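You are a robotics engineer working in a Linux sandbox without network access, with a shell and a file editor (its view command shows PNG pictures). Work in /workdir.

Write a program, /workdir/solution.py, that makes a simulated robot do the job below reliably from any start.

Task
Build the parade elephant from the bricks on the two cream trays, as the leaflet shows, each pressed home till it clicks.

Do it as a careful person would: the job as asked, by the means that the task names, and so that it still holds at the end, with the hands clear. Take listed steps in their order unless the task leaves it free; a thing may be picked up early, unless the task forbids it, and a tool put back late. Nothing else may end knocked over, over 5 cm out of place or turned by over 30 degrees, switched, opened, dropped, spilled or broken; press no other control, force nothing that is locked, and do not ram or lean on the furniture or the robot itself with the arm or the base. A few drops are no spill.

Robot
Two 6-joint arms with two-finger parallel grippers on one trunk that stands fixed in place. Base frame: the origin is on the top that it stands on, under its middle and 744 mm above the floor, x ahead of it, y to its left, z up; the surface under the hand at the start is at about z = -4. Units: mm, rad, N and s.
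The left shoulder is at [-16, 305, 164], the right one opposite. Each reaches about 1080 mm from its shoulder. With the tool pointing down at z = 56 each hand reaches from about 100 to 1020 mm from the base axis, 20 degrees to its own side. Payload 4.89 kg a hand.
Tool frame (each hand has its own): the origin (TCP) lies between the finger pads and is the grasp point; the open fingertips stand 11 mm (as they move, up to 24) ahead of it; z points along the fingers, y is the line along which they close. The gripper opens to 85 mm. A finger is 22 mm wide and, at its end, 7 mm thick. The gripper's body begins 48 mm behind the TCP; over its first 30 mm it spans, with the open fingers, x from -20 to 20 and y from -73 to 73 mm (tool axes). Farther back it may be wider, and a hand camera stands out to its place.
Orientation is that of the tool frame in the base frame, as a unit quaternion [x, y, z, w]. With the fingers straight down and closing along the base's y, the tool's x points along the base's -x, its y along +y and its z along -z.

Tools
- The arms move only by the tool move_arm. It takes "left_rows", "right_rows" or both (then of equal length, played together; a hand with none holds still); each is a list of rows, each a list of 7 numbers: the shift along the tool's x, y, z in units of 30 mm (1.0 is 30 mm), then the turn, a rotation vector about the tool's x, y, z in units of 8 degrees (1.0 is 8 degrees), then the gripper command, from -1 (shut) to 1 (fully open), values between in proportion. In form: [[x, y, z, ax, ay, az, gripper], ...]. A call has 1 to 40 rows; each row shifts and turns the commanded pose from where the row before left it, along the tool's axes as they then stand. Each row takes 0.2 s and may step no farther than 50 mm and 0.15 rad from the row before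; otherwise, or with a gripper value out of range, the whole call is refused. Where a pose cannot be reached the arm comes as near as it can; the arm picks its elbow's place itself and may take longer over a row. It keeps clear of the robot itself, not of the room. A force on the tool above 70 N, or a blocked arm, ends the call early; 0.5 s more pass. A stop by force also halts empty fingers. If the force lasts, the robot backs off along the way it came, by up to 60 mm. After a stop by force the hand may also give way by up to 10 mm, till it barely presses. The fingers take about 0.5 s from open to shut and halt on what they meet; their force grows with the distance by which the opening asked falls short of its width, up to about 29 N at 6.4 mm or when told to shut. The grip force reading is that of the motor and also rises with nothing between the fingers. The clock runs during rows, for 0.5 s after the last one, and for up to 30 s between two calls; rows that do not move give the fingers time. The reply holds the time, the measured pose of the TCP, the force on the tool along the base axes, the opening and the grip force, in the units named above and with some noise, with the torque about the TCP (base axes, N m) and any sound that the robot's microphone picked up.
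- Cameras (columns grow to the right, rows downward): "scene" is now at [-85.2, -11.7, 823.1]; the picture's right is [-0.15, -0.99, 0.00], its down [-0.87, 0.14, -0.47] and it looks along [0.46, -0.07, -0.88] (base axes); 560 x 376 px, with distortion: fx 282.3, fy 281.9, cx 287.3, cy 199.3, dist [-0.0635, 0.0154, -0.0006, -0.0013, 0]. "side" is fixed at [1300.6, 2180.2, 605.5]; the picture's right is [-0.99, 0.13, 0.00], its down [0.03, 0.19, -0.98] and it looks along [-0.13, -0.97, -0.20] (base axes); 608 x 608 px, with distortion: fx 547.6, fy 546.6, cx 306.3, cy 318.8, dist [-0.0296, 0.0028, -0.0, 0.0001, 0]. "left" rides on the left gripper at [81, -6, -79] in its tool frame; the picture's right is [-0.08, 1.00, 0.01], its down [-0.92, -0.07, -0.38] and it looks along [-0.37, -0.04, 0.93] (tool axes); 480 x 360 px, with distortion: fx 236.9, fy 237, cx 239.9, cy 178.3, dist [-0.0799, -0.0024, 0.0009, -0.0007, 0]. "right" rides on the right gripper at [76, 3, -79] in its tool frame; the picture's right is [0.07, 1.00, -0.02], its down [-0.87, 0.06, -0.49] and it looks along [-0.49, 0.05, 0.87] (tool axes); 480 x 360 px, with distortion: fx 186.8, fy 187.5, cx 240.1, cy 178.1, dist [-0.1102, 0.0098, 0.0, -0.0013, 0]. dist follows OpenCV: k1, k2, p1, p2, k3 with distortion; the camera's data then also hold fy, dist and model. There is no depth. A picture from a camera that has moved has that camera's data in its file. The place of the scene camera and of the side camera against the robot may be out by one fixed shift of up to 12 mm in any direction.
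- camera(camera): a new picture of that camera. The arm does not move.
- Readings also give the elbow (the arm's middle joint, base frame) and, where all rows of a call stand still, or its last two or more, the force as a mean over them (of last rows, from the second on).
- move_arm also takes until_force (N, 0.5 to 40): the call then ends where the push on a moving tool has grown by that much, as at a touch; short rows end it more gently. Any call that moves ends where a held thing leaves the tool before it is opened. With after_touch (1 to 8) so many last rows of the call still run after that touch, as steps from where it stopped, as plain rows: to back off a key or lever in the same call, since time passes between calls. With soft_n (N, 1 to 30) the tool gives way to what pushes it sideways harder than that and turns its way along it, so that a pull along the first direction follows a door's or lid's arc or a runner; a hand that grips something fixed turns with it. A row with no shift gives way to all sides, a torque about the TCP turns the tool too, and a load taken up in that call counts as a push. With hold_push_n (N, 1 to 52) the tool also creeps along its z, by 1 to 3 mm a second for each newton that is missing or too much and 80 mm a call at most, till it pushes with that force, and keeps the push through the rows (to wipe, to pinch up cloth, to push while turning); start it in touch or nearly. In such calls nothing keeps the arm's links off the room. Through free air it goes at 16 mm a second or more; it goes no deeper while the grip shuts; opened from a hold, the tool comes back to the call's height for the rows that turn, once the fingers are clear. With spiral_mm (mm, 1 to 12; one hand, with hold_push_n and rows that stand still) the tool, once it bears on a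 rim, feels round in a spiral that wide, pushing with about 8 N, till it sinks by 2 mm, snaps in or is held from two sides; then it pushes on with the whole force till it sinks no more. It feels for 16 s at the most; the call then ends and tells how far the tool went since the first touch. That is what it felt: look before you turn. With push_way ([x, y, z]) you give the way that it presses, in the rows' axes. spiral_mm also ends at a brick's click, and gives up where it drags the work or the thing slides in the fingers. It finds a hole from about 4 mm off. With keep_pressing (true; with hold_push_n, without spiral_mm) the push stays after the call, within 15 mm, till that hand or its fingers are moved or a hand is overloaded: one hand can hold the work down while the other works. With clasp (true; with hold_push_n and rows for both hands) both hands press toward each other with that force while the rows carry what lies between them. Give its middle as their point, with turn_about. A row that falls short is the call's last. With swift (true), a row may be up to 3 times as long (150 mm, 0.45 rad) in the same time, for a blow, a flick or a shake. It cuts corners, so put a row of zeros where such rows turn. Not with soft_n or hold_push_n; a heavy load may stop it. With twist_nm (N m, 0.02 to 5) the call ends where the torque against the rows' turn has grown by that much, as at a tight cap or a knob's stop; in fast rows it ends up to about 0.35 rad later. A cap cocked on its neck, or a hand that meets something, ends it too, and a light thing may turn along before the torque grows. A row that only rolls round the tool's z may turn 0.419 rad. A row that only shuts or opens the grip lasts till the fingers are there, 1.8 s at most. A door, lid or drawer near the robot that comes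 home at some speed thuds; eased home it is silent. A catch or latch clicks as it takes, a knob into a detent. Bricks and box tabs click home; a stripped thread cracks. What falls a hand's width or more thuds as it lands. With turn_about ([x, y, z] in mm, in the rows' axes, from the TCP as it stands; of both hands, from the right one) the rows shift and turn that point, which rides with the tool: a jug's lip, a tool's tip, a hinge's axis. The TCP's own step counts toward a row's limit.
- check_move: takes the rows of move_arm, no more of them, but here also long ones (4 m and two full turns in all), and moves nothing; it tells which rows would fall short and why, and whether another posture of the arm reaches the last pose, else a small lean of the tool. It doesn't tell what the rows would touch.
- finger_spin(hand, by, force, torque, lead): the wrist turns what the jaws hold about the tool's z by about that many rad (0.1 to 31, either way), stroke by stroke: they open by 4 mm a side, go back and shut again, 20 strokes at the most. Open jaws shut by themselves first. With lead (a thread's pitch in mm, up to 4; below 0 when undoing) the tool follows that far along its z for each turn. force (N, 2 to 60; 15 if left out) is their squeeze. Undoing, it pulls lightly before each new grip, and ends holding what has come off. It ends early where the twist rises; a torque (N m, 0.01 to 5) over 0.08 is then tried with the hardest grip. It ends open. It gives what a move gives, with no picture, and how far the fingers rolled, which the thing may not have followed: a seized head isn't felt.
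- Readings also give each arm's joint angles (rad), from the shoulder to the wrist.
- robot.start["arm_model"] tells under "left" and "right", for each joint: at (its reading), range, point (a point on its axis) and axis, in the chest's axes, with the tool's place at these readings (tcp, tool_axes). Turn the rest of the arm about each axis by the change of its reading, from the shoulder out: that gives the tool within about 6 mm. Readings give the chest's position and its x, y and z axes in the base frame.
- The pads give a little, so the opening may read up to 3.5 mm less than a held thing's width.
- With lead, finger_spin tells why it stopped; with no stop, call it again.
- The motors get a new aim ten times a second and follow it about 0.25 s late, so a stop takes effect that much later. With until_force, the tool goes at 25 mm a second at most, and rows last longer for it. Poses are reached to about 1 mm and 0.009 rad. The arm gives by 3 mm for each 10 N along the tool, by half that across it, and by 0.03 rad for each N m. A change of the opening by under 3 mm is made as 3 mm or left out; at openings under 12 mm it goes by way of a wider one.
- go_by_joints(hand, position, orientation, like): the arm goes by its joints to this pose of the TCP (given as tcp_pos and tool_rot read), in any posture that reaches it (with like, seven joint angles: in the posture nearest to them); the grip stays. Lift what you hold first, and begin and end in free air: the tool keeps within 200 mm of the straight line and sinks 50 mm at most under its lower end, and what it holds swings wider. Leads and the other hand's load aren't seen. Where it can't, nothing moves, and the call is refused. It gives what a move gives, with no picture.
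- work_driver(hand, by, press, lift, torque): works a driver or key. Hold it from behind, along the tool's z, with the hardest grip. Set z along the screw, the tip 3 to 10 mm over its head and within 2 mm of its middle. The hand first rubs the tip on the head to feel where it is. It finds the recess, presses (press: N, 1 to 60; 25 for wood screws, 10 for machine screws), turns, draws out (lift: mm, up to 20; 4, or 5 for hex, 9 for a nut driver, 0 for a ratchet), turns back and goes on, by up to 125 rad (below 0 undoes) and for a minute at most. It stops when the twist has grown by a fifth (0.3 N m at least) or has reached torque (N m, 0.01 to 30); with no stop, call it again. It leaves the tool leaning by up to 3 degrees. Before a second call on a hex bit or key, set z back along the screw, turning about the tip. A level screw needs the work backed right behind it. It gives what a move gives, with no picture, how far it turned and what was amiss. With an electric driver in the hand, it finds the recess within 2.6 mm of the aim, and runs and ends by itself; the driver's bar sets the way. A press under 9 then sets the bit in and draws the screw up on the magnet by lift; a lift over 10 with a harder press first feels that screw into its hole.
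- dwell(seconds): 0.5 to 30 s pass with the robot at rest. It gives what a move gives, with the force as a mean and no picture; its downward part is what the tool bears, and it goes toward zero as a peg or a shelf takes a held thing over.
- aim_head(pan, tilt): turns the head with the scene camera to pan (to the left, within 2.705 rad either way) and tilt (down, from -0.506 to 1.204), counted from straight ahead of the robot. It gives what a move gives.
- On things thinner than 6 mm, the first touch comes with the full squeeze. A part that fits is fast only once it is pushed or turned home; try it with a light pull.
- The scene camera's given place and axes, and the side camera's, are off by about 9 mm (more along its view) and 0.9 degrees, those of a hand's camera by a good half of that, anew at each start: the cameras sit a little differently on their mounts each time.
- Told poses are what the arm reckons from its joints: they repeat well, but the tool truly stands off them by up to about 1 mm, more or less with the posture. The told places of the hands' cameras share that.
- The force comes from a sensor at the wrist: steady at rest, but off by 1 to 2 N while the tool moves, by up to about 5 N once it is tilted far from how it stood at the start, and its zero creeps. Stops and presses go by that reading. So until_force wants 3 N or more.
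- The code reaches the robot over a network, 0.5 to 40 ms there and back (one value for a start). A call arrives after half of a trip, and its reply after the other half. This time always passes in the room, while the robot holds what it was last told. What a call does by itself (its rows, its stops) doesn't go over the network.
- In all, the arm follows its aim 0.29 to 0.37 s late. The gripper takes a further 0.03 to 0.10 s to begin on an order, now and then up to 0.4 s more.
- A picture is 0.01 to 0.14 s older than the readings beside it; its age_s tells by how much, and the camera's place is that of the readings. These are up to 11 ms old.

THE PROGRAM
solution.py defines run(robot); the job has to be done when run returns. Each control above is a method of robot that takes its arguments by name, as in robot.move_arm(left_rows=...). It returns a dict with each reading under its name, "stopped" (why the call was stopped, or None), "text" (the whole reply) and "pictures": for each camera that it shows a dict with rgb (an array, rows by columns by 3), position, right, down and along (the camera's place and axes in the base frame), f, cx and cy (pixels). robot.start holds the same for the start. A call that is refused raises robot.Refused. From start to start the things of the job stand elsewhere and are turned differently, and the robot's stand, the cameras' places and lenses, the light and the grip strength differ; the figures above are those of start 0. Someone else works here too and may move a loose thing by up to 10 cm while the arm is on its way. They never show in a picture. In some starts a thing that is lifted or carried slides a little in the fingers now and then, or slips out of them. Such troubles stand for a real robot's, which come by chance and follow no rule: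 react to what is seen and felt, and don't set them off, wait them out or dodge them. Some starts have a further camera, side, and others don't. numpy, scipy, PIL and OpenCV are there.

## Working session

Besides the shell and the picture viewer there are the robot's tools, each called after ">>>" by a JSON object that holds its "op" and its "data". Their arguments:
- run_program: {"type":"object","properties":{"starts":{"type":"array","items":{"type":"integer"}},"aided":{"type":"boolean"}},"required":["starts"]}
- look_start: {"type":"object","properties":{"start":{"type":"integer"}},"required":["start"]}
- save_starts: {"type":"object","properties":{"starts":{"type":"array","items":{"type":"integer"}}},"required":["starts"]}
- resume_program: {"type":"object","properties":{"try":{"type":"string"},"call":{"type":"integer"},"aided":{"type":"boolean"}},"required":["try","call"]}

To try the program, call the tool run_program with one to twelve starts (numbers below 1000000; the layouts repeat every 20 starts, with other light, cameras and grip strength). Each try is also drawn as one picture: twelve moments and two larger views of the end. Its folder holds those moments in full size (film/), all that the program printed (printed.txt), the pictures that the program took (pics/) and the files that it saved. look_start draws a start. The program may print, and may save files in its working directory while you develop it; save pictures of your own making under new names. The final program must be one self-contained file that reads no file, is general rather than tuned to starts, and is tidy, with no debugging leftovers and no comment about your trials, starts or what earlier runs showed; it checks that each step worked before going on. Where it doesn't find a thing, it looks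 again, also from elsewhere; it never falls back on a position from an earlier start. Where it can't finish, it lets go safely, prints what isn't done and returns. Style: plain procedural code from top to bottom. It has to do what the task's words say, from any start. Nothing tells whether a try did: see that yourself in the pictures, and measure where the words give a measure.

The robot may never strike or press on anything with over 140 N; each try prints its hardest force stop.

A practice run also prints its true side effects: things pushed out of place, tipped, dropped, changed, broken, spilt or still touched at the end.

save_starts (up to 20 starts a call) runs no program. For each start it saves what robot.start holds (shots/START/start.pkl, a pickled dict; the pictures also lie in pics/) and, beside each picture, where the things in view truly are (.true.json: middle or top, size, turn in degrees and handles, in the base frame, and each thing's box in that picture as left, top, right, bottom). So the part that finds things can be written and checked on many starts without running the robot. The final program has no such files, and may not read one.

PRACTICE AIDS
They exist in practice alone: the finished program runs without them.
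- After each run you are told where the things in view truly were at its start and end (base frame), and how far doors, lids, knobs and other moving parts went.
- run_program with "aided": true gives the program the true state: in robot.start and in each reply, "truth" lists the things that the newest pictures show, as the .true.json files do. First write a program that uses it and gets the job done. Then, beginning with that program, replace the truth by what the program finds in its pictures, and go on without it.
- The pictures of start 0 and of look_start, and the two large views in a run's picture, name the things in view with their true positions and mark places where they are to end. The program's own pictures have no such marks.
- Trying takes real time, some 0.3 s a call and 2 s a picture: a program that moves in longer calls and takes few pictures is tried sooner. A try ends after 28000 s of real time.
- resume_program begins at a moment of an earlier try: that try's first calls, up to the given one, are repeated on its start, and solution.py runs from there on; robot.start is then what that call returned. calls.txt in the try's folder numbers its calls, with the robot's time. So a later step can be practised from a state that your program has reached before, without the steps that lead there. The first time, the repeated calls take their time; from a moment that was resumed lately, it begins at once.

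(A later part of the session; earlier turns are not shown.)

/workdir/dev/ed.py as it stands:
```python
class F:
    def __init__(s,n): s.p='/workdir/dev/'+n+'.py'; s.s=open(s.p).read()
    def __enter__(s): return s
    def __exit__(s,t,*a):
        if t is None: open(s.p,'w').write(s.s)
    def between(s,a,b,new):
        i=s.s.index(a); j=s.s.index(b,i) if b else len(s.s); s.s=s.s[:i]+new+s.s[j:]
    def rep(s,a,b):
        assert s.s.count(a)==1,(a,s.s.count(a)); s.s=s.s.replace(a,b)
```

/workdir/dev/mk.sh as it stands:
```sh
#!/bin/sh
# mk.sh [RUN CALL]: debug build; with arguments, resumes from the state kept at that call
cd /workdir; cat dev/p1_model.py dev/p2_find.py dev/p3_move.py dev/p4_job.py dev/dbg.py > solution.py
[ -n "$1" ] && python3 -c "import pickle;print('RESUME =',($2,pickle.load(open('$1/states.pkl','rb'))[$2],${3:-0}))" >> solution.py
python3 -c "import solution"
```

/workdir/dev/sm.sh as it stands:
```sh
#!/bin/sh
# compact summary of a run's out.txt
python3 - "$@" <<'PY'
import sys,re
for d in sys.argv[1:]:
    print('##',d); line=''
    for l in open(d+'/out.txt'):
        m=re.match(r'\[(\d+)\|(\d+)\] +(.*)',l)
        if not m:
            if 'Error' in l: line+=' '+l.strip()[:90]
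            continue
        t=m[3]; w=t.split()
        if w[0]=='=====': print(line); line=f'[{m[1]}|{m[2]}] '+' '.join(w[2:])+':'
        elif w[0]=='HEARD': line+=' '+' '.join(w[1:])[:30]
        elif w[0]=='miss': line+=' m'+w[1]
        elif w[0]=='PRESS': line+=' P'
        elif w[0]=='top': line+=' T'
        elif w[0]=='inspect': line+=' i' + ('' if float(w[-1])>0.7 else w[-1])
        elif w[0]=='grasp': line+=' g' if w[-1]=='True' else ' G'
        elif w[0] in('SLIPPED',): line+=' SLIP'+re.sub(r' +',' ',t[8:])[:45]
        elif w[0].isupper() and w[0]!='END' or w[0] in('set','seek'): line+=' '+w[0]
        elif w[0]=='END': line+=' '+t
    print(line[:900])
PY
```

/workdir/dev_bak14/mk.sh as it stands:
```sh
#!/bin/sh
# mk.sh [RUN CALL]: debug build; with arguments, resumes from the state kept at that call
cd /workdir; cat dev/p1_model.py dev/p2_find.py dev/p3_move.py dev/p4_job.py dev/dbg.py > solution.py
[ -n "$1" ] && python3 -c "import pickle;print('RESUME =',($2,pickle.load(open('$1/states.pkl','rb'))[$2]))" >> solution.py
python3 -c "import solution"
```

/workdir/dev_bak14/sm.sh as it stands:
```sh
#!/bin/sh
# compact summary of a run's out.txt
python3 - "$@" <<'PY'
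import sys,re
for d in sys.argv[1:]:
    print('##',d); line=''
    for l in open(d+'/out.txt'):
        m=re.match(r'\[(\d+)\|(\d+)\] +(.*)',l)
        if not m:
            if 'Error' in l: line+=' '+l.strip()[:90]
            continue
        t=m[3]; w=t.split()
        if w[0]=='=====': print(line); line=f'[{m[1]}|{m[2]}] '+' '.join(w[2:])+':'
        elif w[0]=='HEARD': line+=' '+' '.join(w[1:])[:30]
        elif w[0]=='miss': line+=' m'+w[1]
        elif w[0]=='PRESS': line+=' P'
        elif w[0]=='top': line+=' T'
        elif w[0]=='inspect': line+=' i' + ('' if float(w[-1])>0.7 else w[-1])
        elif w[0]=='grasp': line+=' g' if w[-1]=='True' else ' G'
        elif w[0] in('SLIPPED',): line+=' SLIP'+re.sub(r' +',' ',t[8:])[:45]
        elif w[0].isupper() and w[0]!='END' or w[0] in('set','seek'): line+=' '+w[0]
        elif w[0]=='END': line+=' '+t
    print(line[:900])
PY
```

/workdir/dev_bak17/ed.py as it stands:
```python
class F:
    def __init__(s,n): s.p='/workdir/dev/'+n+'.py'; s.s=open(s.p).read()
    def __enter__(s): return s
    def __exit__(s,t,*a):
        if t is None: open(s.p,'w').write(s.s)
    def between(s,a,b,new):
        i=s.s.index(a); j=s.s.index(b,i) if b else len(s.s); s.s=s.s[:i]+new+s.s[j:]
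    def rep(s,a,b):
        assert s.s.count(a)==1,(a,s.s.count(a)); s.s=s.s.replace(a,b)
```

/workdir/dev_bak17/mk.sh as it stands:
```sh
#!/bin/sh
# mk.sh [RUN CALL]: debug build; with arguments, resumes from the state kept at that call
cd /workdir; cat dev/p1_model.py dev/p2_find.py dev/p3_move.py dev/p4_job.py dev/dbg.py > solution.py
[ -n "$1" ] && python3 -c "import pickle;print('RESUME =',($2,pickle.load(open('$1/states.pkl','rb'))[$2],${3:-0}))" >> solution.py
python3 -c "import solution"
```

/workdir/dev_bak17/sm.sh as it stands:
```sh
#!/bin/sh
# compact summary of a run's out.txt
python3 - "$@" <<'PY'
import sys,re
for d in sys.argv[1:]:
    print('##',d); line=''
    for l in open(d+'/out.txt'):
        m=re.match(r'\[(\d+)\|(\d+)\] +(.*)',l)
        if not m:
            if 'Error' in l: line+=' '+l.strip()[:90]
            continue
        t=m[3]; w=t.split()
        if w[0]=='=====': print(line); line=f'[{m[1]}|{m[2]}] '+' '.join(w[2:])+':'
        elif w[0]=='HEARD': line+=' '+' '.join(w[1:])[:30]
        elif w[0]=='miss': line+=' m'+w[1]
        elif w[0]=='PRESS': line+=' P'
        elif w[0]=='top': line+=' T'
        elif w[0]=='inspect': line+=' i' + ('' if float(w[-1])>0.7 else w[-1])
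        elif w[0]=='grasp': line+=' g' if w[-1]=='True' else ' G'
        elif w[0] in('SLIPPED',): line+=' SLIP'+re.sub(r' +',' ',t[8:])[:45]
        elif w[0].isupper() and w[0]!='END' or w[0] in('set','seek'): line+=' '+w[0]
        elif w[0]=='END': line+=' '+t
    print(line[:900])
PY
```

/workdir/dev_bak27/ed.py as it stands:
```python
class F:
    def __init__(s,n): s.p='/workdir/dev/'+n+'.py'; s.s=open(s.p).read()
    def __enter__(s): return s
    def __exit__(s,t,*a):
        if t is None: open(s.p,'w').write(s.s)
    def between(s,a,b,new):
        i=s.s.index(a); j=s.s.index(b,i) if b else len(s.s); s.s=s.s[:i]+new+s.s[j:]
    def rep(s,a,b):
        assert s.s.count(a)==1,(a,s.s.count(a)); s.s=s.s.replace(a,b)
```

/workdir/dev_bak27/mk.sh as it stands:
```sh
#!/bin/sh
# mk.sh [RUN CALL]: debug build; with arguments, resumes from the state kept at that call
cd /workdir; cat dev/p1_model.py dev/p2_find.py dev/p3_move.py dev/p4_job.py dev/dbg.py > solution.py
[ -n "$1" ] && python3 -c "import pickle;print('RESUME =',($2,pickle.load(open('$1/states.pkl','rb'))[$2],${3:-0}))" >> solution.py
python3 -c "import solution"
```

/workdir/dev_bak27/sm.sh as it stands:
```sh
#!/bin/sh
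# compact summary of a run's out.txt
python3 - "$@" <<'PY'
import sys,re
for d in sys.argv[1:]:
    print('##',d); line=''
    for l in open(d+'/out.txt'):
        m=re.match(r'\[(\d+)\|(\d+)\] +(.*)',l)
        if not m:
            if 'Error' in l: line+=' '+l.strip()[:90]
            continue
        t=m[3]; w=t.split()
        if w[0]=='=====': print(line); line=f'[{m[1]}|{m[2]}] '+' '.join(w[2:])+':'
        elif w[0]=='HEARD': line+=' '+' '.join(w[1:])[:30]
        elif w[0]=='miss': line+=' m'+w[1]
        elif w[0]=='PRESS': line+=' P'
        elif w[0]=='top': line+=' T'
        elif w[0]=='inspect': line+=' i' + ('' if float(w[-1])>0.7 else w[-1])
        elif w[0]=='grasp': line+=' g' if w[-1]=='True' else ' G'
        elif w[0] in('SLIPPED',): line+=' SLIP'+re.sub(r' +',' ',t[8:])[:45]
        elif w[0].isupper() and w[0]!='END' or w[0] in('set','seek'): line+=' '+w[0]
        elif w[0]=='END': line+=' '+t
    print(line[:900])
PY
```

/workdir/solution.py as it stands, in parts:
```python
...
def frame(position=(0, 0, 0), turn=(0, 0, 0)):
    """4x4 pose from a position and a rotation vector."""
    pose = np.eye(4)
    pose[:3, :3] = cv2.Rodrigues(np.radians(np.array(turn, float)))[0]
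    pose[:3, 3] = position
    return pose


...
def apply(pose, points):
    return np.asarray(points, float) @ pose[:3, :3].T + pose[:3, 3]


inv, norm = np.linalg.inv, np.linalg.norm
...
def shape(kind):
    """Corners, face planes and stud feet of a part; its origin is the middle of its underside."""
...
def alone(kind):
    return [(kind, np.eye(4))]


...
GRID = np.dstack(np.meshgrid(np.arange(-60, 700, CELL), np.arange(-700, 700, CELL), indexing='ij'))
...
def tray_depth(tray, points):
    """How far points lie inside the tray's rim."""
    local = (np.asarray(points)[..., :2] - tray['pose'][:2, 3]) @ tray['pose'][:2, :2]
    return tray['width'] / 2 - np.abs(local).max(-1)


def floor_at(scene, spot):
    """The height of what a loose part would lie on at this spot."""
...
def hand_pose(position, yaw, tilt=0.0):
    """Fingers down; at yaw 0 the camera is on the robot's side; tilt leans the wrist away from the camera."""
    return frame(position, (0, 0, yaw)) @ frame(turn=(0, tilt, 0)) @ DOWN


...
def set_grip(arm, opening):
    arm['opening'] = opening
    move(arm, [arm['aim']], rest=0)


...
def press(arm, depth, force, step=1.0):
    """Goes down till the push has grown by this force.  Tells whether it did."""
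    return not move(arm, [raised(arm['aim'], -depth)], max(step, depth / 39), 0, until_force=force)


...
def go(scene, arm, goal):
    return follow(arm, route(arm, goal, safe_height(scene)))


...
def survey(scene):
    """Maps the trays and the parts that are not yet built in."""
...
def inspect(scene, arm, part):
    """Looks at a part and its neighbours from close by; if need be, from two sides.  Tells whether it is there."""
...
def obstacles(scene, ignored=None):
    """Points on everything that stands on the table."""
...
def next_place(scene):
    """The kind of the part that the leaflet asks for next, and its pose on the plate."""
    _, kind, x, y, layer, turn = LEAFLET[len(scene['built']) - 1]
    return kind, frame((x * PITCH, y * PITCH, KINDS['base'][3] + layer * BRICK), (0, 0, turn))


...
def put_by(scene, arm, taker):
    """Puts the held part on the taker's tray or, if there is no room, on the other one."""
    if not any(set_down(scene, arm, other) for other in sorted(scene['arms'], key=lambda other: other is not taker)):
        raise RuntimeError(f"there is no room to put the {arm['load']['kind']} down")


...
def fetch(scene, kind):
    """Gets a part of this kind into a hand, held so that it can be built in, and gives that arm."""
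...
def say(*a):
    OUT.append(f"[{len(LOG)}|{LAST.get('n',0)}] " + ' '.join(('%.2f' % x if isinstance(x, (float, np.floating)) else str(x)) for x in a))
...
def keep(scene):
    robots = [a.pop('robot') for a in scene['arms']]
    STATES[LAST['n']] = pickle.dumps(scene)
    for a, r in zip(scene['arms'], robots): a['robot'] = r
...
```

View /tmp/a.png

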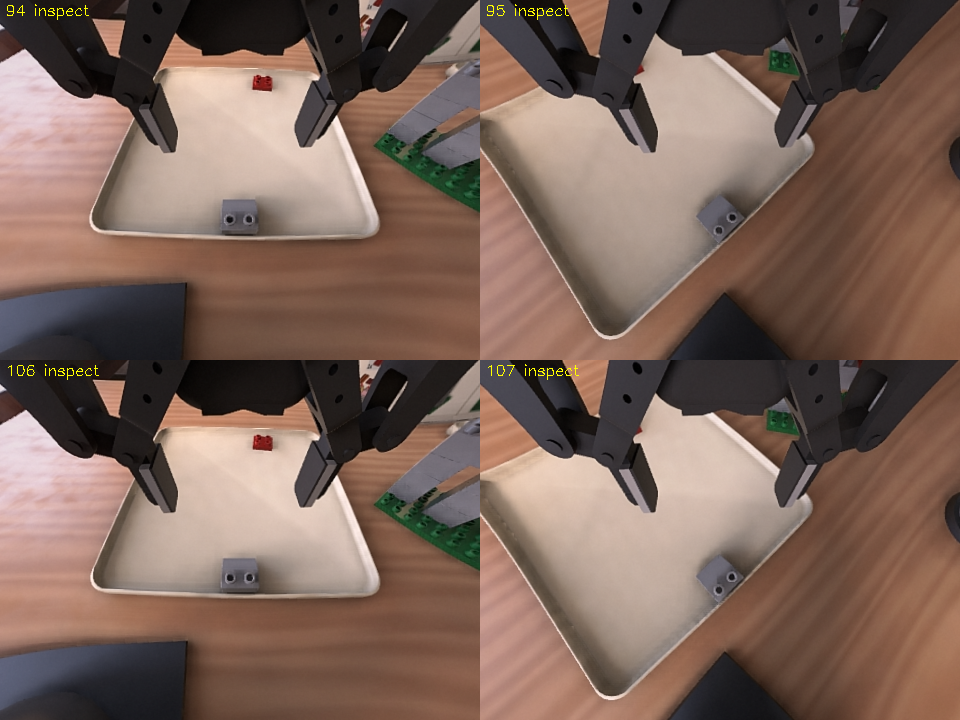

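```bash
cd /workdir/dev; cat > /tmp/e.py <<'EOF'
from ed import F
with F('p4_job') as f:
    f.rep('''def pressing_spots(''', '''def studs_under(scene, kind, place):
    """How many studs go into the part on its place."""
    studs = np.vstack([apply(inv(place) @ pose, shape(other)[2]) for other, pose in scene['built']])
    return int((np.abs(studs) < (*shape(kind)[0].max(0)[:2], 1)).all(1).sum())


def pressing_spots(''')
    f.rep('''        for force in (12, 15, 18, 21, 24, 24, 27, 30):
            press(arm, 20, force)
            say('  PRESS', kind,''', '''        for harder in (0, 5, 10, 15):
            press(arm, 20, 9 + 1.5 * studs_under(scene, kind, place) + harder)
            say('  PRESS', kind, 9 + 1.5 * studs_under(scene, kind, place) + harder,''')
    f.rep('''if force >= 21 and not''', '''if harder and not''')
EOF
PYTHONPATH=. python3 /tmp/e.py && ./mk.sh && cd .. && python3 -c "
import solution as s
sc={'built':s.alone('base')}
for i in range(17):
    k,p=s.next_place(sc); print(k, s.studs_under(sc,k,p)); sc['built'].append((k,p))
"
```

```text
grey 2x2 4
grey 2x2 4
grey 2x2 4
grey 2x2 4
grey 2x2 4
grey 2x2 4
grey 2x2 4
grey 2x6 8
red 2x4 4
grey 2x4 6
grey slope 4
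pink slope 2
pink slope 2
yellow 2x2 4
grey slope 4
orange plate 4
red plate 4
```

```bash
cd /workdir/dev; cat > hook_drop2.py <<'EOF'

def before(scene):
    rng = np.random.default_rng(int(abs(scene['plate'][0, 3]) * 100))
    kinds = ['yellow 2x2', 'pink slope'] + list(rng.permutation(['grey 2x6', 'red plate', 'red 2x4', 'orange plate', 'grey 2x4']))[:2]
    for kind in kinds:
        kind = str(kind)
        try:
            say('=====', 0, 'drop', kind); keep(scene)
            dropped = []
            for _ in range(1 + (kind == 'pink slope')):
                arm = fetch(scene, kind)
                tray = scene['trays'][arm['name']]; points, cells = obstacles(scene), GRID[::8, ::8]
                spots = cells[(tray_depth(tray, cells) > 45) & (norm(cells - arm['base'], axis=-1) > 275)]
                spot = max(spots, key=lambda spot: norm(points[:, :2] - spot, axis=1).min())
                go(scene, arm, hand_pose((*spot, rng.uniform(90, 150)), rng.uniform(-50, 50), rng.uniform(35, 60)))
                set_grip(arm, 85); arm['load'] = None
                scene['loose'].append({'kind': kind, 'pose': frame((*spot, floor_at(scene, spot))), 'likeness': 0.0, 'tries': 9})
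                dropped.append(scene['loose'][-1])
                say('DROPPED', kind, spot)
            say('=====', 0, 'get', kind); keep(scene)
            for d in dropped: d['tries'] = 0
            if not inspect(scene, arm, dropped[-1]): survey(scene)
            arm = fetch(scene, kind)
            say('GOT', kind)
            put_by(scene, arm, arm)
        except RuntimeError as e:
            say('FAILED', e)
    raise RuntimeError('test over')
EOF
./mk.sh; cat hook_drop2.py >> ../solution.py; cd ..; python3 -c "import solution"
```

```text
(no output)
```

>>> {"op": "run_program", "data": {"starts": [21,23,26,29,32,35], "aided": true}}

```text
start 21: the program ran to its end; ended at 2274 s after 1219 calls; force stops 0; side effects: none; picture: runs/029_start21/film.png
truly, at the start (base frame, mm): green base plate middle [320.0, -35.0, -1.0], turned 154.0 degrees; grey two-by-two brick middle [332.0, -389.0, 9.0], turned -147.0 degrees; grey two-by-two brick middle [331.0, 129.0, 9.0], turned 13.0 degrees; grey two-by-two brick middle [347.0, 300.0, 9.0], turned 146.0 degrees; grey two-by-two brick middle [231.0, 267.0, 9.0], turned -19.0 degrees; grey two-by-two brick middle [357.0, -288.0, 9.0], turned -158.0 degrees; grey two-by-two brick middle [297.0, -304.0, 9.0], turned -37.0 degrees; grey two-by-six brick middle [479.0, -218.0, 9.0], turned 21.0 degrees; grey two-by-two brick middle [151.0, 198.0, 5.0], turned 54.0 degrees; red two-by-four brick middle [484.0, -367.0, 9.0], turned 152.0 degrees; grey two-by-two sloped brick middle [279.0, 321.0, 9.0], turned -75.0 degrees; grey two-by-four brick middle [412.0, 197.0, 9.0], turned -118.0 degrees; pink two-by-two sloped brick middle [321.0, 212.0, 9.0], turned 98.0 degrees; pink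 two-by-two sloped brick middle [414.0, 336.0, 9.0], turned 82.0 degrees; grey two-by-two sloped brick middle [403.0, -371.0, 9.0], turned -130.0 degrees; yellow two-by-two brick middle [487.0, -310.0, 9.0], turned -123.0 degrees
truly, at the end (base frame, mm): green base plate middle [320.0, -35.0, -1.0], turned 154.0 degrees; grey two-by-two brick middle [332.0, -389.0, 9.0], turned -147.0 degrees; grey two-by-two brick middle [331.0, 129.0, 9.0], turned 13.0 degrees; grey two-by-two brick middle [347.0, 300.0, 9.0], turned 146.0 degrees; grey two-by-two brick middle [231.0, 267.0, 9.0], turned -19.0 degrees; grey two-by-two brick middle [357.0, -288.0, 9.0], turned -158.0 degrees; grey two-by-two brick middle [297.0, -304.0, 9.0], turned -37.0 degrees; grey two-by-six brick middle [479.0, -216.0, 9.0], turned 19.0 degrees; grey two-by-two brick middle [151.0, 198.0, 5.0], turned 54.0 degrees; red two-by-four brick middle [484.0, -347.0, 9.0], turned 0.0 degrees; grey two-by-two sloped brick middle [279.0, 321.0, 9.0], turned -75.0 degrees; grey two-by-four brick middle [421.0, 325.0, 9.0], turned -179.0 degrees; pink two-by-two sloped brick middle [357.0, 211.0, 9.0], turned -100.0 degrees; pink two-by-two sloped brick middle [453.0, 237.0, 4.0], turned -27.0 degrees; grey two-by-two sloped brick middle [403.0, -371.0, 9.0], turned -130.0 degrees; yellow two-by-two brick middle [372.0, -204.0, 9.0], turned -180.0 degrees
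Stopped: test over.  Not done: grey 2x2 (step 2), grey 2x2 (step 2), grey 2x2 (step 2), grey 2x2 (step 3), grey 2x2 (step 3), grey 2x2 (step 3), grey 2x2 (step 4), grey 2x6 (step 4), red 2x4 (step 5), grey 2x4 (step 6), grey slope (step 6), pink slope (step 7), pink slope (step 7), yellow 2x2 (step 8), grey slope (step 8), orange plate (step 9), red plate (step 9).

start 23: the program ran to its end; ended at 2577 s after 1409 calls; force stops 0; side effects: none; picture: runs/029_start23/film.png
truly, at the start (base frame, mm): green base plate middle [383.0, -132.0, -3.0], turned 178.0 degrees; grey two-by-two brick middle [356.0, 217.0, 8.0], turned 58.0 degrees; grey two-by-two brick middle [479.0, 47.0, 8.0], turned -25.0 degrees; grey two-by-two brick middle [280.0, -375.0, 8.0], turned -70.0 degrees; grey two-by-two brick middle [374.0, 288.0, 8.0], turned -10.0 degrees; grey two-by-two brick middle [331.0, -408.0, 8.0], turned -77.0 degrees; grey two-by-two brick middle [380.0, 93.0, 8.0], turned 141.0 degrees; grey two-by-six brick middle [364.0, -283.0, 8.0], turned 84.0 degrees; grey two-by-two brick middle [199.0, 113.0, 4.0], turned -110.0 degrees; red two-by-four brick middle [396.0, -405.0, 8.0], turned -156.0 degrees; grey two-by-two sloped brick middle [241.0, -434.0, 8.0], turned -40.0 degrees; grey two-by-four brick middle [487.0, 232.0, 8.0], turned -84.0 degrees; pink two-by-two sloped brick middle [514.0, 139.0, 8.0], turned 175.0 degrees; pink two-by-two sloped brick middle [335.0, -465.0, 8.0], turned -103.0 degrees; grey two-by-two sloped brick middle [428.0, -261.0, 8.0], turned -114.0 degrees; yellow two-by-two brick middle [331.0, 121.0, 8.0], turned 133.0 degrees
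truly, at the end (base frame, mm): green base plate middle [464.0, -105.0, -3.0], turned 178.0 degrees; grey two-by-two brick middle [356.0, 217.0, 8.0], turned 58.0 degrees; grey two-by-two brick middle [480.0, 47.0, 8.0], turned -25.0 degrees; grey two-by-two brick middle [280.0, -375.0, 8.0], turned -70.0 degrees; grey two-by-two brick middle [374.0, 288.0, 8.0], turned -10.0 degrees; grey two-by-two brick middle [331.0, -408.0, 8.0], turned -77.0 degrees; grey two-by-two brick middle [380.0, 93.0, 8.0], turned 140.0 degrees; grey two-by-six brick middle [364.0, -283.0, 8.0], turned 84.0 degrees; grey two-by-two brick middle [199.0, 113.0, 4.0], turned -110.0 degrees; red two-by-four brick middle [397.0, -405.0, 8.0], turned -156.0 degrees; grey two-by-two sloped brick middle [241.0, -434.0, 8.0], turned -40.0 degrees; grey two-by-four brick middle [488.0, 232.0, 8.0], turned -84.0 degrees; pink two-by-two sloped brick middle [421.0, 182.0, 8.0], turned -102.0 degrees; pink two-by-two sloped brick middle [361.0, -370.0, 3.0], turned 120.0 degrees; grey two-by-two sloped brick middle [428.0, -261.0, 8.0], turned -114.0 degrees; yellow two-by-two brick middle [325.0, 148.0, 8.0], turned -180.0 degrees
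Stopped: test over.  Not done: grey 2x2 (step 2), grey 2x2 (step 2), grey 2x2 (step 2), grey 2x2 (step 3), grey 2x2 (step 3), grey 2x2 (step 3), grey 2x2 (step 4), grey 2x6 (step 4), red 2x4 (step 5), grey 2x4 (step 6), grey slope (step 6), pink slope (step 7), pink slope (step 7), yellow 2x2 (step 8), grey slope (step 8), orange plate (step 9), red plate (step 9).

start 26: the program ran to its end; ended at 2266 s after 1229 calls; force stops 0; side effects: none; picture: runs/029_start26/film.png
truly, at the start (base frame, mm): green base plate middle [283.0, -33.0, 5.0], turned 172.0 degrees; grey two-by-two brick middle [166.0, 135.0, 16.0], turned 79.0 degrees; grey two-by-two brick middle [186.0, 301.0, 16.0], turned -150.0 degrees; grey two-by-two brick middle [247.0, 200.0, 16.0], turned -79.0 degrees; grey two-by-two brick middle [313.0, 204.0, 16.0], turned 130.0 degrees; grey two-by-two brick middle [407.0, -388.0, 16.0], turned 21.0 degrees; grey two-by-two brick middle [228.0, -378.0, 16.0], turned -77.0 degrees; grey two-by-six brick middle [363.0, -237.0, 16.0], turned 152.0 degrees; grey two-by-two brick middle [79.0, 250.0, 12.0], turned 162.0 degrees; red two-by-four brick middle [218.0, -265.0, 16.0], turned 11.0 degrees; grey two-by-two sloped brick middle [265.0, 290.0, 16.0], turned -2.0 degrees; grey two-by-four brick middle [359.0, 327.0, 16.0], turned -161.0 degrees; pink two-by-two sloped brick middle [216.0, -330.0, 16.0], turned -106.0 degrees; pink two-by-two sloped brick middle [408.0, -312.0, 16.0], turned 127.0 degrees; grey two-by-two sloped brick middle [321.0, -396.0, 16.0], turned 86.0 degrees; yellow two-by-two brick middle [191.0, 246.0, 16.0], turned -71.0 degrees
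truly, at the end (base frame, mm): green base plate middle [283.0, -33.0, 5.0], turned 172.0 degrees; grey two-by-two brick middle [166.0, 135.0, 16.0], turned 79.0 degrees; grey two-by-two brick middle [186.0, 301.0, 16.0], turned -150.0 degrees; grey two-by-two brick middle [247.0, 200.0, 16.0], turned -79.0 degrees; grey two-by-two brick middle [313.0, 204.0, 16.0], turned 130.0 degrees; grey two-by-two brick middle [407.0, -388.0, 16.0], turned 21.0 degrees; grey two-by-two brick middle [228.0, -379.0, 16.0], turned -77.0 degrees; grey two-by-six brick middle [364.0, -237.0, 16.0], turned 152.0 degrees; grey two-by-two brick middle [79.0, 250.0, 12.0], turned 162.0 degrees; red two-by-four brick middle [218.0, -264.0, 16.0], turned 12.0 degrees; grey two-by-two sloped brick middle [265.0, 290.0, 16.0], turned -2.0 degrees; grey two-by-four brick middle [340.0, 291.0, 16.0], turned 0.0 degrees; pink two-by-two sloped brick middle [261.0, -204.0, 16.0], turned -80.0 degrees; pink two-by-two sloped brick middle [351.0, -384.0, 10.0], turned -143.0 degrees; grey two-by-two sloped brick middle [314.0, -405.0, 16.0], turned 74.0 degrees; yellow two-by-two brick middle [356.0, 148.0, 16.0], turned -180.0 degrees
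Stopped: test over.  Not done: grey 2x2 (step 2), grey 2x2 (step 2), grey 2x2 (step 2), grey 2x2 (step 3), grey 2x2 (step 3), grey 2x2 (step 3), grey 2x2 (step 4), grey 2x6 (step 4), red 2x4 (step 5), grey 2x4 (step 6), grey slope (step 6), pink slope (step 7), pink slope (step 7), yellow 2x2 (step 8), grey slope (step 8), orange plate (step 9), red plate (step 9).

start 29: the program ran to its end; ended at 2248 s after 1151 calls; force stops 0; side effects: none; picture: runs/029_start29/film.png
truly, at the start (base frame, mm): green base plate middle [257.0, -2.0, -1.0], turned 35.0 degrees; grey two-by-two brick middle [377.0, 359.0, 10.0], turned 28.0 degrees; grey two-by-two brick middle [444.0, -280.0, 10.0], turned -60.0 degrees; grey two-by-two brick middle [238.0, -170.0, 10.0], turned -81.0 degrees; grey two-by-two brick middle [290.0, 362.0, 10.0], turned 41.0 degrees; grey two-by-two brick middle [410.0, 175.0, 10.0], turned -72.0 degrees; grey two-by-two brick middle [321.0, 197.0, 10.0], turned 0.0 degrees; grey two-by-six brick middle [350.0, -379.0, 10.0], turned -168.0 degrees; grey two-by-two brick middle [132.0, 206.0, 6.0], turned -95.0 degrees; red two-by-four brick middle [443.0, 345.0, 10.0], turned 90.0 degrees; grey two-by-four brick middle [242.0, -254.0, 10.0], turned -66.0 degrees; pink two-by-two sloped brick middle [413.0, -180.0, 10.0], turned 128.0 degrees; pink two-by-two sloped brick middle [360.0, 253.0, 10.0], turned 166.0 degrees; grey two-by-two sloped brick middle [213.0, 276.0, 10.0], turned -3.0 degrees; yellow two-by-two brick middle [376.0, -253.0, 10.0], turned 19.0 degrees; orange two-by-four building plate middle [333.0, -171.0, 3.0], turned -177.0 degrees
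truly, at the end (base frame, mm): green base plate middle [257.0, -2.0, -1.0], turned 35.0 degrees; grey two-by-two brick middle [377.0, 359.0, 10.0], turned 28.0 degrees; grey two-by-two brick middle [446.0, -280.0, 10.0], turned -60.0 degrees; grey two-by-two brick middle [239.0, -170.0, 10.0], turned -81.0 degrees; grey two-by-two brick middle [290.0, 362.0, 10.0], turned 41.0 degrees; grey two-by-two brick middle [410.0, 175.0, 10.0], turned -72.0 degrees; grey two-by-two brick middle [321.0, 197.0, 10.0], turned 0.0 degrees; grey two-by-six brick middle [430.0, -404.0, 19.0], turned 156.0 degrees; grey two-by-two brick middle [132.0, 206.0, 6.0], turned -95.0 degrees; red two-by-four brick middle [325.0, 276.0, 10.0], turned 0.0 degrees; grey two-by-two sloped brick middle [233.0, -356.0, 10.0], turned 74.0 degrees; grey two-by-four brick middle [243.0, -253.0, 10.0], turned -67.0 degrees; pink two-by-two sloped brick middle [420.0, -221.0, 4.0], turned 100.0 degrees; pink two-by-two sloped brick middle [399.0, 242.0, 4.0], turned -32.0 degrees; grey two-by-two sloped brick middle [211.0, 276.0, 10.0], turned -2.0 degrees; yellow two-by-two brick middle [342.0, -252.0, 10.0], turned 90.0 degrees
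Stopped: test over.  Not done: grey 2x2 (step 2), grey 2x2 (step 2), grey 2x2 (step 2), grey 2x2 (step 3), grey 2x2 (step 3), grey 2x2 (step 3), grey 2x2 (step 4), grey 2x6 (step 4), red 2x4 (step 5), grey 2x4 (step 6), grey slope (step 6), pink slope (step 7), pink slope (step 7), yellow 2x2 (step 8), grey slope (step 8), orange plate (step 9), red plate (step 9).

start 32: the program ran to its end; ended at 839 s after 490 calls; force stops 0; side effects: none; picture: runs/029_start32/film.png
truly, at the start (base frame, mm): green base plate middle [320.0, 84.0, 1.0], turned -81.0 degrees; grey two-by-two brick middle [305.0, 229.0, 11.0], turned 10.0 degrees; grey two-by-two brick middle [411.0, 369.0, 11.0], turned -96.0 degrees; grey two-by-two brick middle [271.0, -88.0, 11.0], turned 33.0 degrees; grey two-by-two brick middle [297.0, -166.0, 11.0], turned -177.0 degrees; grey two-by-two brick middle [389.0, -235.0, 11.0], turned -86.0 degrees; grey two-by-two brick middle [413.0, 262.0, 11.0], turned 81.0 degrees; grey two-by-six brick middle [420.0, -81.0, 11.0], turned 56.0 degrees; grey two-by-two brick middle [283.0, 416.0, 11.0], turned -124.0 degrees; red two-by-four brick middle [470.0, 422.0, 11.0], turned 80.0 degrees; grey two-by-two sloped brick middle [260.0, 369.0, 11.0], turned -4.0 degrees; grey two-by-four brick middle [479.0, -113.0, 11.0], turned 14.0 degrees; pink two-by-two sloped brick middle [480.0, 253.0, 11.0], turned -85.0 degrees; pink two-by-two sloped brick middle [479.0, -178.0, 11.0], turned 114.0 degrees; grey two-by-two sloped brick middle [338.0, -267.0, 11.0], turned -56.0 degrees; yellow two-by-two brick middle [381.0, 216.0, 11.0], turned -130.0 degrees
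truly, at the end (base frame, mm): green base plate middle [321.0, 84.0, 1.0], turned -81.0 degrees; grey two-by-two brick middle [305.0, 229.0, 11.0], turned 10.0 degrees; grey two-by-two brick middle [412.0, 368.0, 11.0], turned -96.0 degrees; grey two-by-two brick middle [271.0, -88.0, 11.0], turned 33.0 degrees; grey two-by-two brick middle [297.0, -166.0, 11.0], turned -177.0 degrees; grey two-by-two brick middle [392.0, -238.0, 11.0], turned -85.0 degrees; grey two-by-two brick middle [413.0, 262.0, 11.0], turned 81.0 degrees; grey two-by-six brick middle [420.0, -81.0, 11.0], turned 56.0 degrees; grey two-by-two brick middle [283.0, 416.0, 11.0], turned -124.0 degrees; red two-by-four brick middle [372.0, 419.0, 11.0], turned 0.0 degrees; grey two-by-two sloped brick middle [257.0, 372.0, 11.0], turned -10.0 degrees; grey two-by-four brick middle [479.0, -113.0, 11.0], turned 14.0 degrees; pink two-by-two sloped brick middle [158.0, 333.0, 11.0], turned -159.0 degrees; pink two-by-two sloped brick middle [468.0, -237.0, 11.0], turned -100.0 degrees; grey two-by-two sloped brick middle [333.0, -274.0, 11.0], turned -52.0 degrees; yellow two-by-two brick middle [318.0, 364.0, 11.0], turned -160.0 degrees
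Stopped: test over.  Not done: grey 2x2 (step 2), grey 2x2 (step 2), grey 2x2 (step 2), grey 2x2 (step 3), grey 2x2 (step 3), grey 2x2 (step 3), grey 2x2 (step 4), grey 2x6 (step 4), red 2x4 (step 5), grey 2x4 (step 6), grey slope (step 6), pink slope (step 7), pink slope (step 7), yellow 2x2 (step 8), grey slope (step 8), orange plate (step 9), red plate (step 9).

start 35: the program ran to its end; ended at 1998 s after 1471 calls; force stops 0; side effects: none; picture: runs/029_start35/film.png
truly, at the start (base frame, mm): green base plate middle [386.0, -71.0, 4.0], turned -46.0 degrees; grey two-by-two brick middle [291.0, -350.0, 15.0], turned 0.0 degrees; grey two-by-two brick middle [456.0, 103.0, 15.0], turned 44.0 degrees; grey two-by-two brick middle [286.0, -244.0, 15.0], turned 74.0 degrees; grey two-by-two brick middle [449.0, 271.0, 15.0], turned -114.0 degrees; grey two-by-two brick middle [347.0, 308.0, 15.0], turned 104.0 degrees; grey two-by-two brick middle [465.0, -422.0, 15.0], turned -8.0 degrees; grey two-by-six brick middle [469.0, -287.0, 15.0], turned 147.0 degrees; grey two-by-two brick middle [155.0, 121.0, 11.0], turned -113.0 degrees; red two-by-four brick middle [362.0, -417.0, 15.0], turned -154.0 degrees; grey two-by-two sloped brick middle [394.0, 131.0, 15.0], turned -117.0 degrees; grey two-by-four brick middle [363.0, 238.0, 15.0], turned 13.0 degrees; pink two-by-two sloped brick middle [280.0, -297.0, 15.0], turned 0.0 degrees; pink two-by-two sloped brick middle [275.0, 200.0, 15.0], turned -11.0 degrees; grey two-by-two sloped brick middle [251.0, 267.0, 15.0], turned -13.0 degrees; yellow two-by-two brick middle [299.0, -440.0, 15.0], turned -95.0 degrees
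truly, at the end (base frame, mm): green base plate middle [386.0, -71.0, 4.0], turned -46.0 degrees; grey two-by-two brick middle [291.0, -350.0, 15.0], turned 0.0 degrees; grey two-by-two brick middle [456.0, 103.0, 15.0], turned 44.0 degrees; grey two-by-two brick middle [286.0, -244.0, 15.0], turned 74.0 degrees; grey two-by-two brick middle [449.0, 271.0, 15.0], turned -114.0 degrees; grey two-by-two brick middle [347.0, 308.0, 15.0], turned 104.0 degrees; grey two-by-two brick middle [465.0, -422.0, 15.0], turned -8.0 degrees; grey two-by-six brick middle [452.0, -347.0, 15.0], turned 0.0 degrees; grey two-by-two brick middle [155.0, 121.0, 11.0], turned -113.0 degrees; red two-by-four brick middle [362.0, -417.0, 15.0], turned -154.0 degrees; grey two-by-two sloped brick middle [394.0, 131.0, 15.0], turned -117.0 degrees; grey two-by-four brick middle [363.0, 238.0, 15.0], turned 13.0 degrees; pink two-by-two sloped brick middle [307.0, -406.0, 9.0], turned -156.0 degrees; pink two-by-two sloped brick middle [308.0, 149.0, 15.0], turned -80.0 degrees; grey two-by-two sloped brick middle [251.0, 267.0, 15.0], turned -13.0 degrees; yellow two-by-two brick middle [403.0, -267.0, 19.0], turned -76.0 degrees
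Stopped: test over.  Not done: grey 2x2 (step 2), grey 2x2 (step 2), grey 2x2 (step 2), grey 2x2 (step 3), grey 2x2 (step 3), grey 2x2 (step 3), grey 2x2 (step 4), grey 2x6 (step 4), red 2x4 (step 5), grey 2x4 (step 6), grey slope (step 6), pink slope (step 7), pink slope (step 7), yellow 2x2 (step 8), grey slope (step 8), orange plate (step 9), red plate (step 9).
```

```bash
cd /workdir; dev/sm.sh runs/029_* | sed 's/FALLEN/F/g; s/SURVEY/S/g' | cut -c1-420
```

```text
## runs/029_start21
 seek seek S
[24|84] drop yellow 2x2: i g thud DROPPED
[26|99] get yellow 2x2: i0.25 F i0.21 S i0.30 F i G set i g GOT set
[43|196] drop pink slope: i g thud DROPPED i g thud DROPPED
[47|224] get pink slope: i0.37 F i0.34 S i0.68 F i i0.65 F i g set i g GOT set
[66|303] drop red 2x4: i g DROPPED
[68|318] get red 2x4: i0.12 F i0.16 S i0.10 F i0.47 S i0.15 F i0.46 S i0.13 F i0.46 S i0.15 F i0.30 S i0.16 F i0.29 S i0.15 F i0.46 S i0.16 F i0.23 S i0.15 F i0.21 S i0.18 F i0.31 S i0.15 F i0.33 S i0.32 F i0.47 S i0.14 F i G NOT i0.16 F i0.46 S i0.21 F i0.42 S i0.13 F i0.38 S i0.14 F i0.23 S i0.08 F i0.17 S i0.08 F i0.19 S i0.27 F i G NOT i0.13 F i0.46 S i0.28 F i G set i0.14 F i G set i g GOT set
[310|1149] drop orange plate: i g DROPPED
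[312|1162] get orange plate: i0.29 F i0.27 S i g GOT set END time 2274.40 cpu 985.17
## runs/029_start23
 seek seek seek S
[31|107] drop yellow 2x2: i g thud DROPPED
[33|120] get yellow 2x2: i0.29 F i0.27 S i0.48 F i G set i0.26 F i G set i0.57 F i G set i0.22 F i G set i0.57 F i G set i0.25 F i G set i0.55 F i G set i0.26 F i G set i g GOT set
[71|319] drop pink slope: i g DROPPED i g thud DROPPED
[75|347] get pink slope: i0.23 F i0.27 S i g GOT set
[89|400] drop orange plate: i G set i g DROPPED
[93|430] get orange plate: i0.25 F i0.27 S i0.59 F i G set i0.33 F i0.46 S i0.55 F i G set i0.33 F i0.46 S i0.54 F i G set i0.35 F i0.47 S i0.54 F i G set i0.33 F i0.45 S i0.54 F i G set i0.33 F i0.45 S i0.54 F i G set i0.35 F i0.45 S i0.54 F i G set i0.35 F i0.45 S i0.53 F i G set i0.36 F i0.46 S i0.53 F i G set i0.36 F i0.45 S i0.53 F i G set i0.35 F i0.46 S i0.53 F i G set i0.35 F i0.46 S i0.53 F i G set i0.35 F i
[330|1339] drop red plate: i g thud DROPPED
[332|1352] get red plate: i0.29 F i0.26 S i g GOT set END time 2576.80 cpu 854.38
## runs/029_start26
 seek seek S
[24|84] drop yellow 2x2: i G set i g thud DROPPED
[28|112] get yellow 2x2: i0.27 F i i0.29 F i G set i g GOT set
[35|151] drop pink slope: i g thud DROPPED i G set i g thud DROPPED
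[41|197] get pink slope: i0.52 F i0.64 i g GOT set
[45|218] drop grey 2x4: i g DROPPED
[47|233] get grey 2x4: i0.18 F i0.27 S i0.23 F i0.25 S i0.27 F i G set i g GOT set
[76|346] drop orange plate: i g thud DROPPED
[78|361] get orange plate: i0.19 F i0.27 S i0.56 F i G set i0.32 F i0.54 S i0.58 F i G set i0.25 F i G set i0.56 F i G set i0.28 F i G set i0.30 F i0.41 S i0.57 F i G set i0.27 F i0.37 S i0.57 F i G set i0.30 F i0.41 S i0.57 F i G set i0.29 F i G set i0.31 F i0.40 S i0.58 F i G set i0.28 F i0.45 S i0.58 F i G set i0.56 F i G set i0.28 F i G set i0.56 F i G set i0.28 F i G set i0.30 F i0.41 S i0.59 F i G set i0.29 F i
## runs/029_start29
 seek seek S
[24|84] drop yellow 2x2: i g DROPPED
[26|99] get yellow 2x2: i0.16 F i0.15 S i g GOT set
[40|154] drop pink slope: i g thud DROPPED i g thud DROPPED
[44|182] get pink slope: i0.33 F i0.27 S i0.35 F i G set i0.44 F i G set i0.39 F i G set i0.42 F i G set i0.40 F i G set i0.40 F i G set i0.38 F i G set i0.40 F i G set i0.39 F i G set i0.42 F i G set i0.40 F i G set i0.39 F i G set i0.43 F i G set i0.38 F i G set i0.42 F i G set i0.44 F i G set i0.39 F i G set i0.41 F i G set i0.38 F i G set i0.42 F i G set i0.43 F i G set i0.39 F i G set i0.43 F i G set i0.39 F i G
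[146|764] drop red 2x4: i g DROPPED
[148|779] get red 2x4: i0.20 F i0.19 S i0.19 F i G set i0.19 F i0.22 S i0.53 F i G set i0.21 F i G set i g GOT set
[183|932] drop grey 2x6: i g DROPPED
[185|947] get grey 2x6: i0.11 F i0.15 S i0.16 F i0.17 S i0.34 F i G set i0.34 F i G set i0.06 F i0.17 S i0.25 F i G FAILED END time 2247.90 cpu 810.14
## runs/029_start32
 seek seek S
[24|84] drop yellow 2x2: i g DROPPED
[26|97] get yellow 2x2: i0.25 F i i0.31 F i G set i g GOT set
[33|138] drop pink slope: i g thud DROPPED i g DROPPED
[37|166] get pink slope: i0.31 F i0.31 S i0.58 F i g GOT set
[52|224] drop orange plate: i G set i g DROPPED
[56|252] get orange plate: i0.20 F i0.23 S i0.55 F i G set i g NOT i g NOT i F i g NOT S i F i G set i g GOT set
[93|402] drop red 2x4: i g thud DROPPED
[95|415] get red 2x4: i0.22 F i0.22 S i0.53 F i G set i g GOT set END time 839.20 cpu 229.67
## runs/029_start35
 seek seek S
[24|84] drop yellow 2x2: i g DROPPED
[26|101] get yellow 2x2: i0.22 F i0.24 S i0.41 F i0.41 S i0.41 F i0.40 S i0.50 F i0.45 S i0.42 F i0.40 S i0.27 F i0.43 S S S S S S S S S S S S S S S S S S S S S S S S S S FAILED
[348|1189] drop pink slope: i g thud DROPPED i g DROPPED
[352|1219] get pink slope: i0.20 F i0.26 S i0.40 F i G set i g GOT set
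[369|1292] drop orange plate: i g DROPPED
[371|1307] get orange plate: i0.13 F i0.21 S i0.41 F i g GOT set
[386|1365] drop grey 2x6: i g DROPPED
[388|1378] get grey 2x6: i0.17 F i0.14 S i0.36 F i G set i0.09 F i G set i g GOT set END time 1998.00 cpu 496.06
```

```bash
cd /workdir; grep -E "^\[(10[5-9]|11[0-9]|12[0-3])\|" runs/029_start23/out.txt | grep -vE "slip |beside|SURVEY" | cut -c1-200; echo; grep -E "^\[(5[7-9]|6[0-6])\|" runs/029_start29/out.txt | grep -vE "slip |beside|SURVEY" | cut -c1-200; echo;  grep -E "^\[(4[5-9]|5[0-6])\|" runs/029_start23/out.txt | grep -vE "slip |beside|SURVEY" | cut -c1-200; echo; grep -E "^\[(3[8-9]|4[0-9]|5[0-6])\|" runs/029_start35/out.txt | grep -vE "slip |beside|SURVEY" | cut -c1-200;  echo; grep -E "^\[(8[0-9]|9[0-9])\|" runs/029_start21/out.txt | grep -vE "slip |beside|SURVEY" | cut -c1-200
```

```text
[106|473] inspect orange plate [ 238.16 -302.06   40.38] 0.59
[107|476] FALLEN orange plate [ 237.34 -300.86    3.95] [-0. -0. -1.] 0.88
[107|476] inspect orange plate [ 237.34 -300.86    0.  ] 0.88
[107|478] grasp (0, 0, 1.2, 5, -25, np.float64(5.6)) False
[108|480]   pre [ 0.29 -0.2  -0.    0.   -0.   -0.02] 0.78
[108|483]   gripped 31.60 [ 0.22 -0.45 -0.48 -0.1  -0.04  0.3 ]
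[108|486] set down [ 295.09 -234.5    39.45   84.47 -100.66   43.97] -11.11 100.00
[108|487]    at [ 2.46 -0.15 -2.86  0.13 -0.25  0.21]
[109|492] inspect orange plate [ 291.2  -271.77   78.53] 0.33
[110|495] FALLEN orange plate [ 290.07 -266.01    3.95] [-0.  0. -1.] 0.46
[110|495] inspect orange plate [ 290.07 -266.01   -0.  ] 0.46
[121|532] inspect orange plate [ 288.76 -282.55   77.82] 0.55
[122|535] FALLEN orange plate [ 286.58 -281.48    3.95] [-0. -0. -1.] 0.87
[122|535] inspect orange plate [ 286.58 -281.48   -0.  ] 0.87
[122|536] grasp (0, 0, 1.2, 5, -25, np.float64(9.8)) False
[123|538]   pre [ 0.32  0.15 -0.    0.   -0.   -0.06] 0.78
[123|541]   gripped 31.60 [ 0.07 -0.5  -0.29  0.13 -0.15 -0.19]
[123|544] set down [ 295.08 -234.54   39.1    84.47 -100.66   43.97] -11.71 100.00
[123|545]    at [ 1.39 -0.4  -1.86  0.07 -0.18  0.18]

[57|227] inspect pink slope [ 425.82 -199.72 -105.4 ] 0.35
[58|230] FALLEN pink slope [ 423.43 -196.6     6.69] [-0.15 -0.64 -0.75] 0.92
[58|230] inspect pink slope [ 424.81 -190.83  -44.05] 0.92
[58|231] grasp (270, 0, 6.5, 5, -25, np.float64(14.0)) False
[59|233]   pre [-0.34  0.44 -0.    0.    0.    0.14] 0.90
[59|236]   gripped 31.60 [-0.25  0.51  0.54  0.04  0.02  0.2 ]
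[59|239] set down [ 417.36 -205.02   23.56  103.51  -86.85   53.88] -9.46 100.00
[59|240]    at [-0.65 -0.18  0.23  0.11 -0.1   0.18]
[60|245] inspect pink slope [ 417.87 -219.25  101.32] 0.44
[61|248] FALLEN pink slope [ 420.18 -218.94    6.69] [ 0.12 -0.65 -0.75] 0.92
[61|248] inspect pink slope [ 419.13 -213.1   -34.98] 0.92
[61|249] grasp (270, 0, 6.5, 5, -25, np.float64(21.7)) False
[62|251]   pre [-0.77  0.19 -0.    0.    0.    0.45] 0.90
[62|254]   gripped 31.60 [-0.08  0.26  0.17  0.05  0.14  0.11]
[62|257] set down [ 417.32 -204.81   23.91  103.51  -86.85   53.88] -9.59 100.00
[62|258]    at [-0.6  -0.59 -0.33 -0.03 -0.2  -0.07]
[63|263] inspect pink slope [ 424.21 -216.31   17.94] 0.39
[64|266] FALLEN pink slope [ 420.63 -217.6     6.69] [ 0.11 -0.65 -0.75] 0.93
[64|266] inspect pink slope [ 419.63 -211.76  -35.18] 0.93
[64|267] grasp (270, 0, 6.5, 5, -25, np.float64(21.6)) False
[65|269]   pre [-0.92  0.07 -0.    0.    0.    0.65] 0.88
[65|272]   gripped 31.60 [-0.06 -0.48 -0.35  0.06  0.06 -0.05]
[65|275] set down [ 417.24 -204.32   24.15  103.51  -86.85   53.88] -9.77 100.00
[65|276]    at [-1.02 -0.24 -0.5   0.14  0.05 -0.27]
[66|281] inspect pink slope [ 417.59 -218.15  101.15] 0.42

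[46|163] inspect yellow 2x2 [284.77 179.46   2.86] 0.48
[47|166] FALLEN yellow 2x2 [283.77 179.47  12.41] [-0.42 -0.02 -0.91] 0.80
[47|166] inspect yellow 2x2 [287.85 179.65   0.21] 0.80
[47|167] grasp (180, 0, 6.5, 5, -25, np.float64(4.8)) False
[48|169]   pre [ 1.66 -0.09 -0.   -0.    0.    0.31] 0.81
[48|172]   gripped 32.10 [ 0.59  0.37 -0.03  0.05  0.16  0.39]
[48|175] set down [ 331.57  145.11   26.39   64.29 -111.35   33.47] -11.83 100.00
[48|176]    at [-2.   -0.09  0.78  0.23 -0.36  0.29]
[49|181] inspect yellow 2x2 [329.54 130.26  58.9 ] 0.26
[50|184] FALLEN yellow 2x2 [326.4  135.24  12.45] [ 0.52  0.86 -0.  ] 0.88
[50|184] inspect yellow 2x2 [321.43 127.03  45.78] 0.88
[50|185] grasp (0, 0, np.float64(11.800000000000004), 5, 55, np.float64(21.0)) False
[51|187]   pre [ 0.92  0.35 -0.   -0.    0.    0.18] 0.61
[51|190]   gripped 31.60 [-0.37 -0.07 -0.13 -0.04 -0.06  0.  ]
[51|193] set down [293.21 116.    28.28   0.   155.     0.  ] -15.00 10.00
[51|194]    at [-2.14  0.4  -3.44 -0.02  0.04 -0.11]
[52|199] inspect yellow 2x2 [307.33 117.09  -0.56] 0.57
[53|202] FALLEN yellow 2x2 [306.48 117.2   10.65] [-0. -0. -1.] 0.83
[53|202] inspect yellow 2x2 [306.48 117.2    0.  ] 0.83
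[53|203] grasp (180, 0, 6.5, 5, -25, np.float64(22.3)) False
[54|205]   pre [-0.23 -0.55 -0.   -0.    0.   -0.25] 0.81
[54|208]   gripped 31.60 [-0.14 -0.33 -0.09 -0.01  0.04 -0.07]
[54|211] set down [ 332.3   146.37   24.27   64.29 -111.35   33.47] -11.83 100.00
[54|212]    at [-0.55 -0.1  -0.14  0.13 -0.1  -0.11]
[55|217] inspect yellow 2x2 [335.7  140.37  58.09] 0.22
[56|220] FALLEN yellow 2x2 [326.19 134.84  12.45] [ 0.51  0.86 -0.  ] 0.89
[56|220] inspect yellow 2x2 [321.32 126.57 -23.91] 0.89
[56|221] grasp (90, 0, np.float64(11.800000000000004), 5, 55, np.float64(21.3)) False

[39|144] inspect yellow 2x2 [ 389.48 -281.14   23.16] 0.41
[40|147] FALLEN yellow 2x2 [ 388.88 -281.17   12.98] [ 0. -0.  1.] 0.41
[40|147] inspect yellow 2x2 [ 388.88 -281.17   22.81] 0.41
[51|184] inspect yellow 2x2 [ 389.42 -281.26   22.43] 0.41
[52|187] FALLEN yellow 2x2 [ 388.88 -281.21   12.98] [ 0. -0.  1.] 0.40
[52|187] inspect yellow 2x2 [ 388.88 -281.21   23.31] 0.40

[81|361] inspect red 2x4 [ 435.32 -262.78   -1.19] 0.10
[82|364] FALLEN red 2x4 [ 427.7  -265.65   10.01] [-0.12 -0.98 -0.16] 0.47
[82|364] inspect red 2x4 [ 428.88 -256.25  112.26] 0.47
[93|401] inspect red 2x4 [ 439.89 -262.94  173.  ] 0.15
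[94|404] FALLEN red 2x4 [ 427.8  -265.64   10.36] [-0.13 -0.98 -0.16] 0.46
[94|404] inspect red 2x4 [ 429.   -256.25  111.91] 0.46
```

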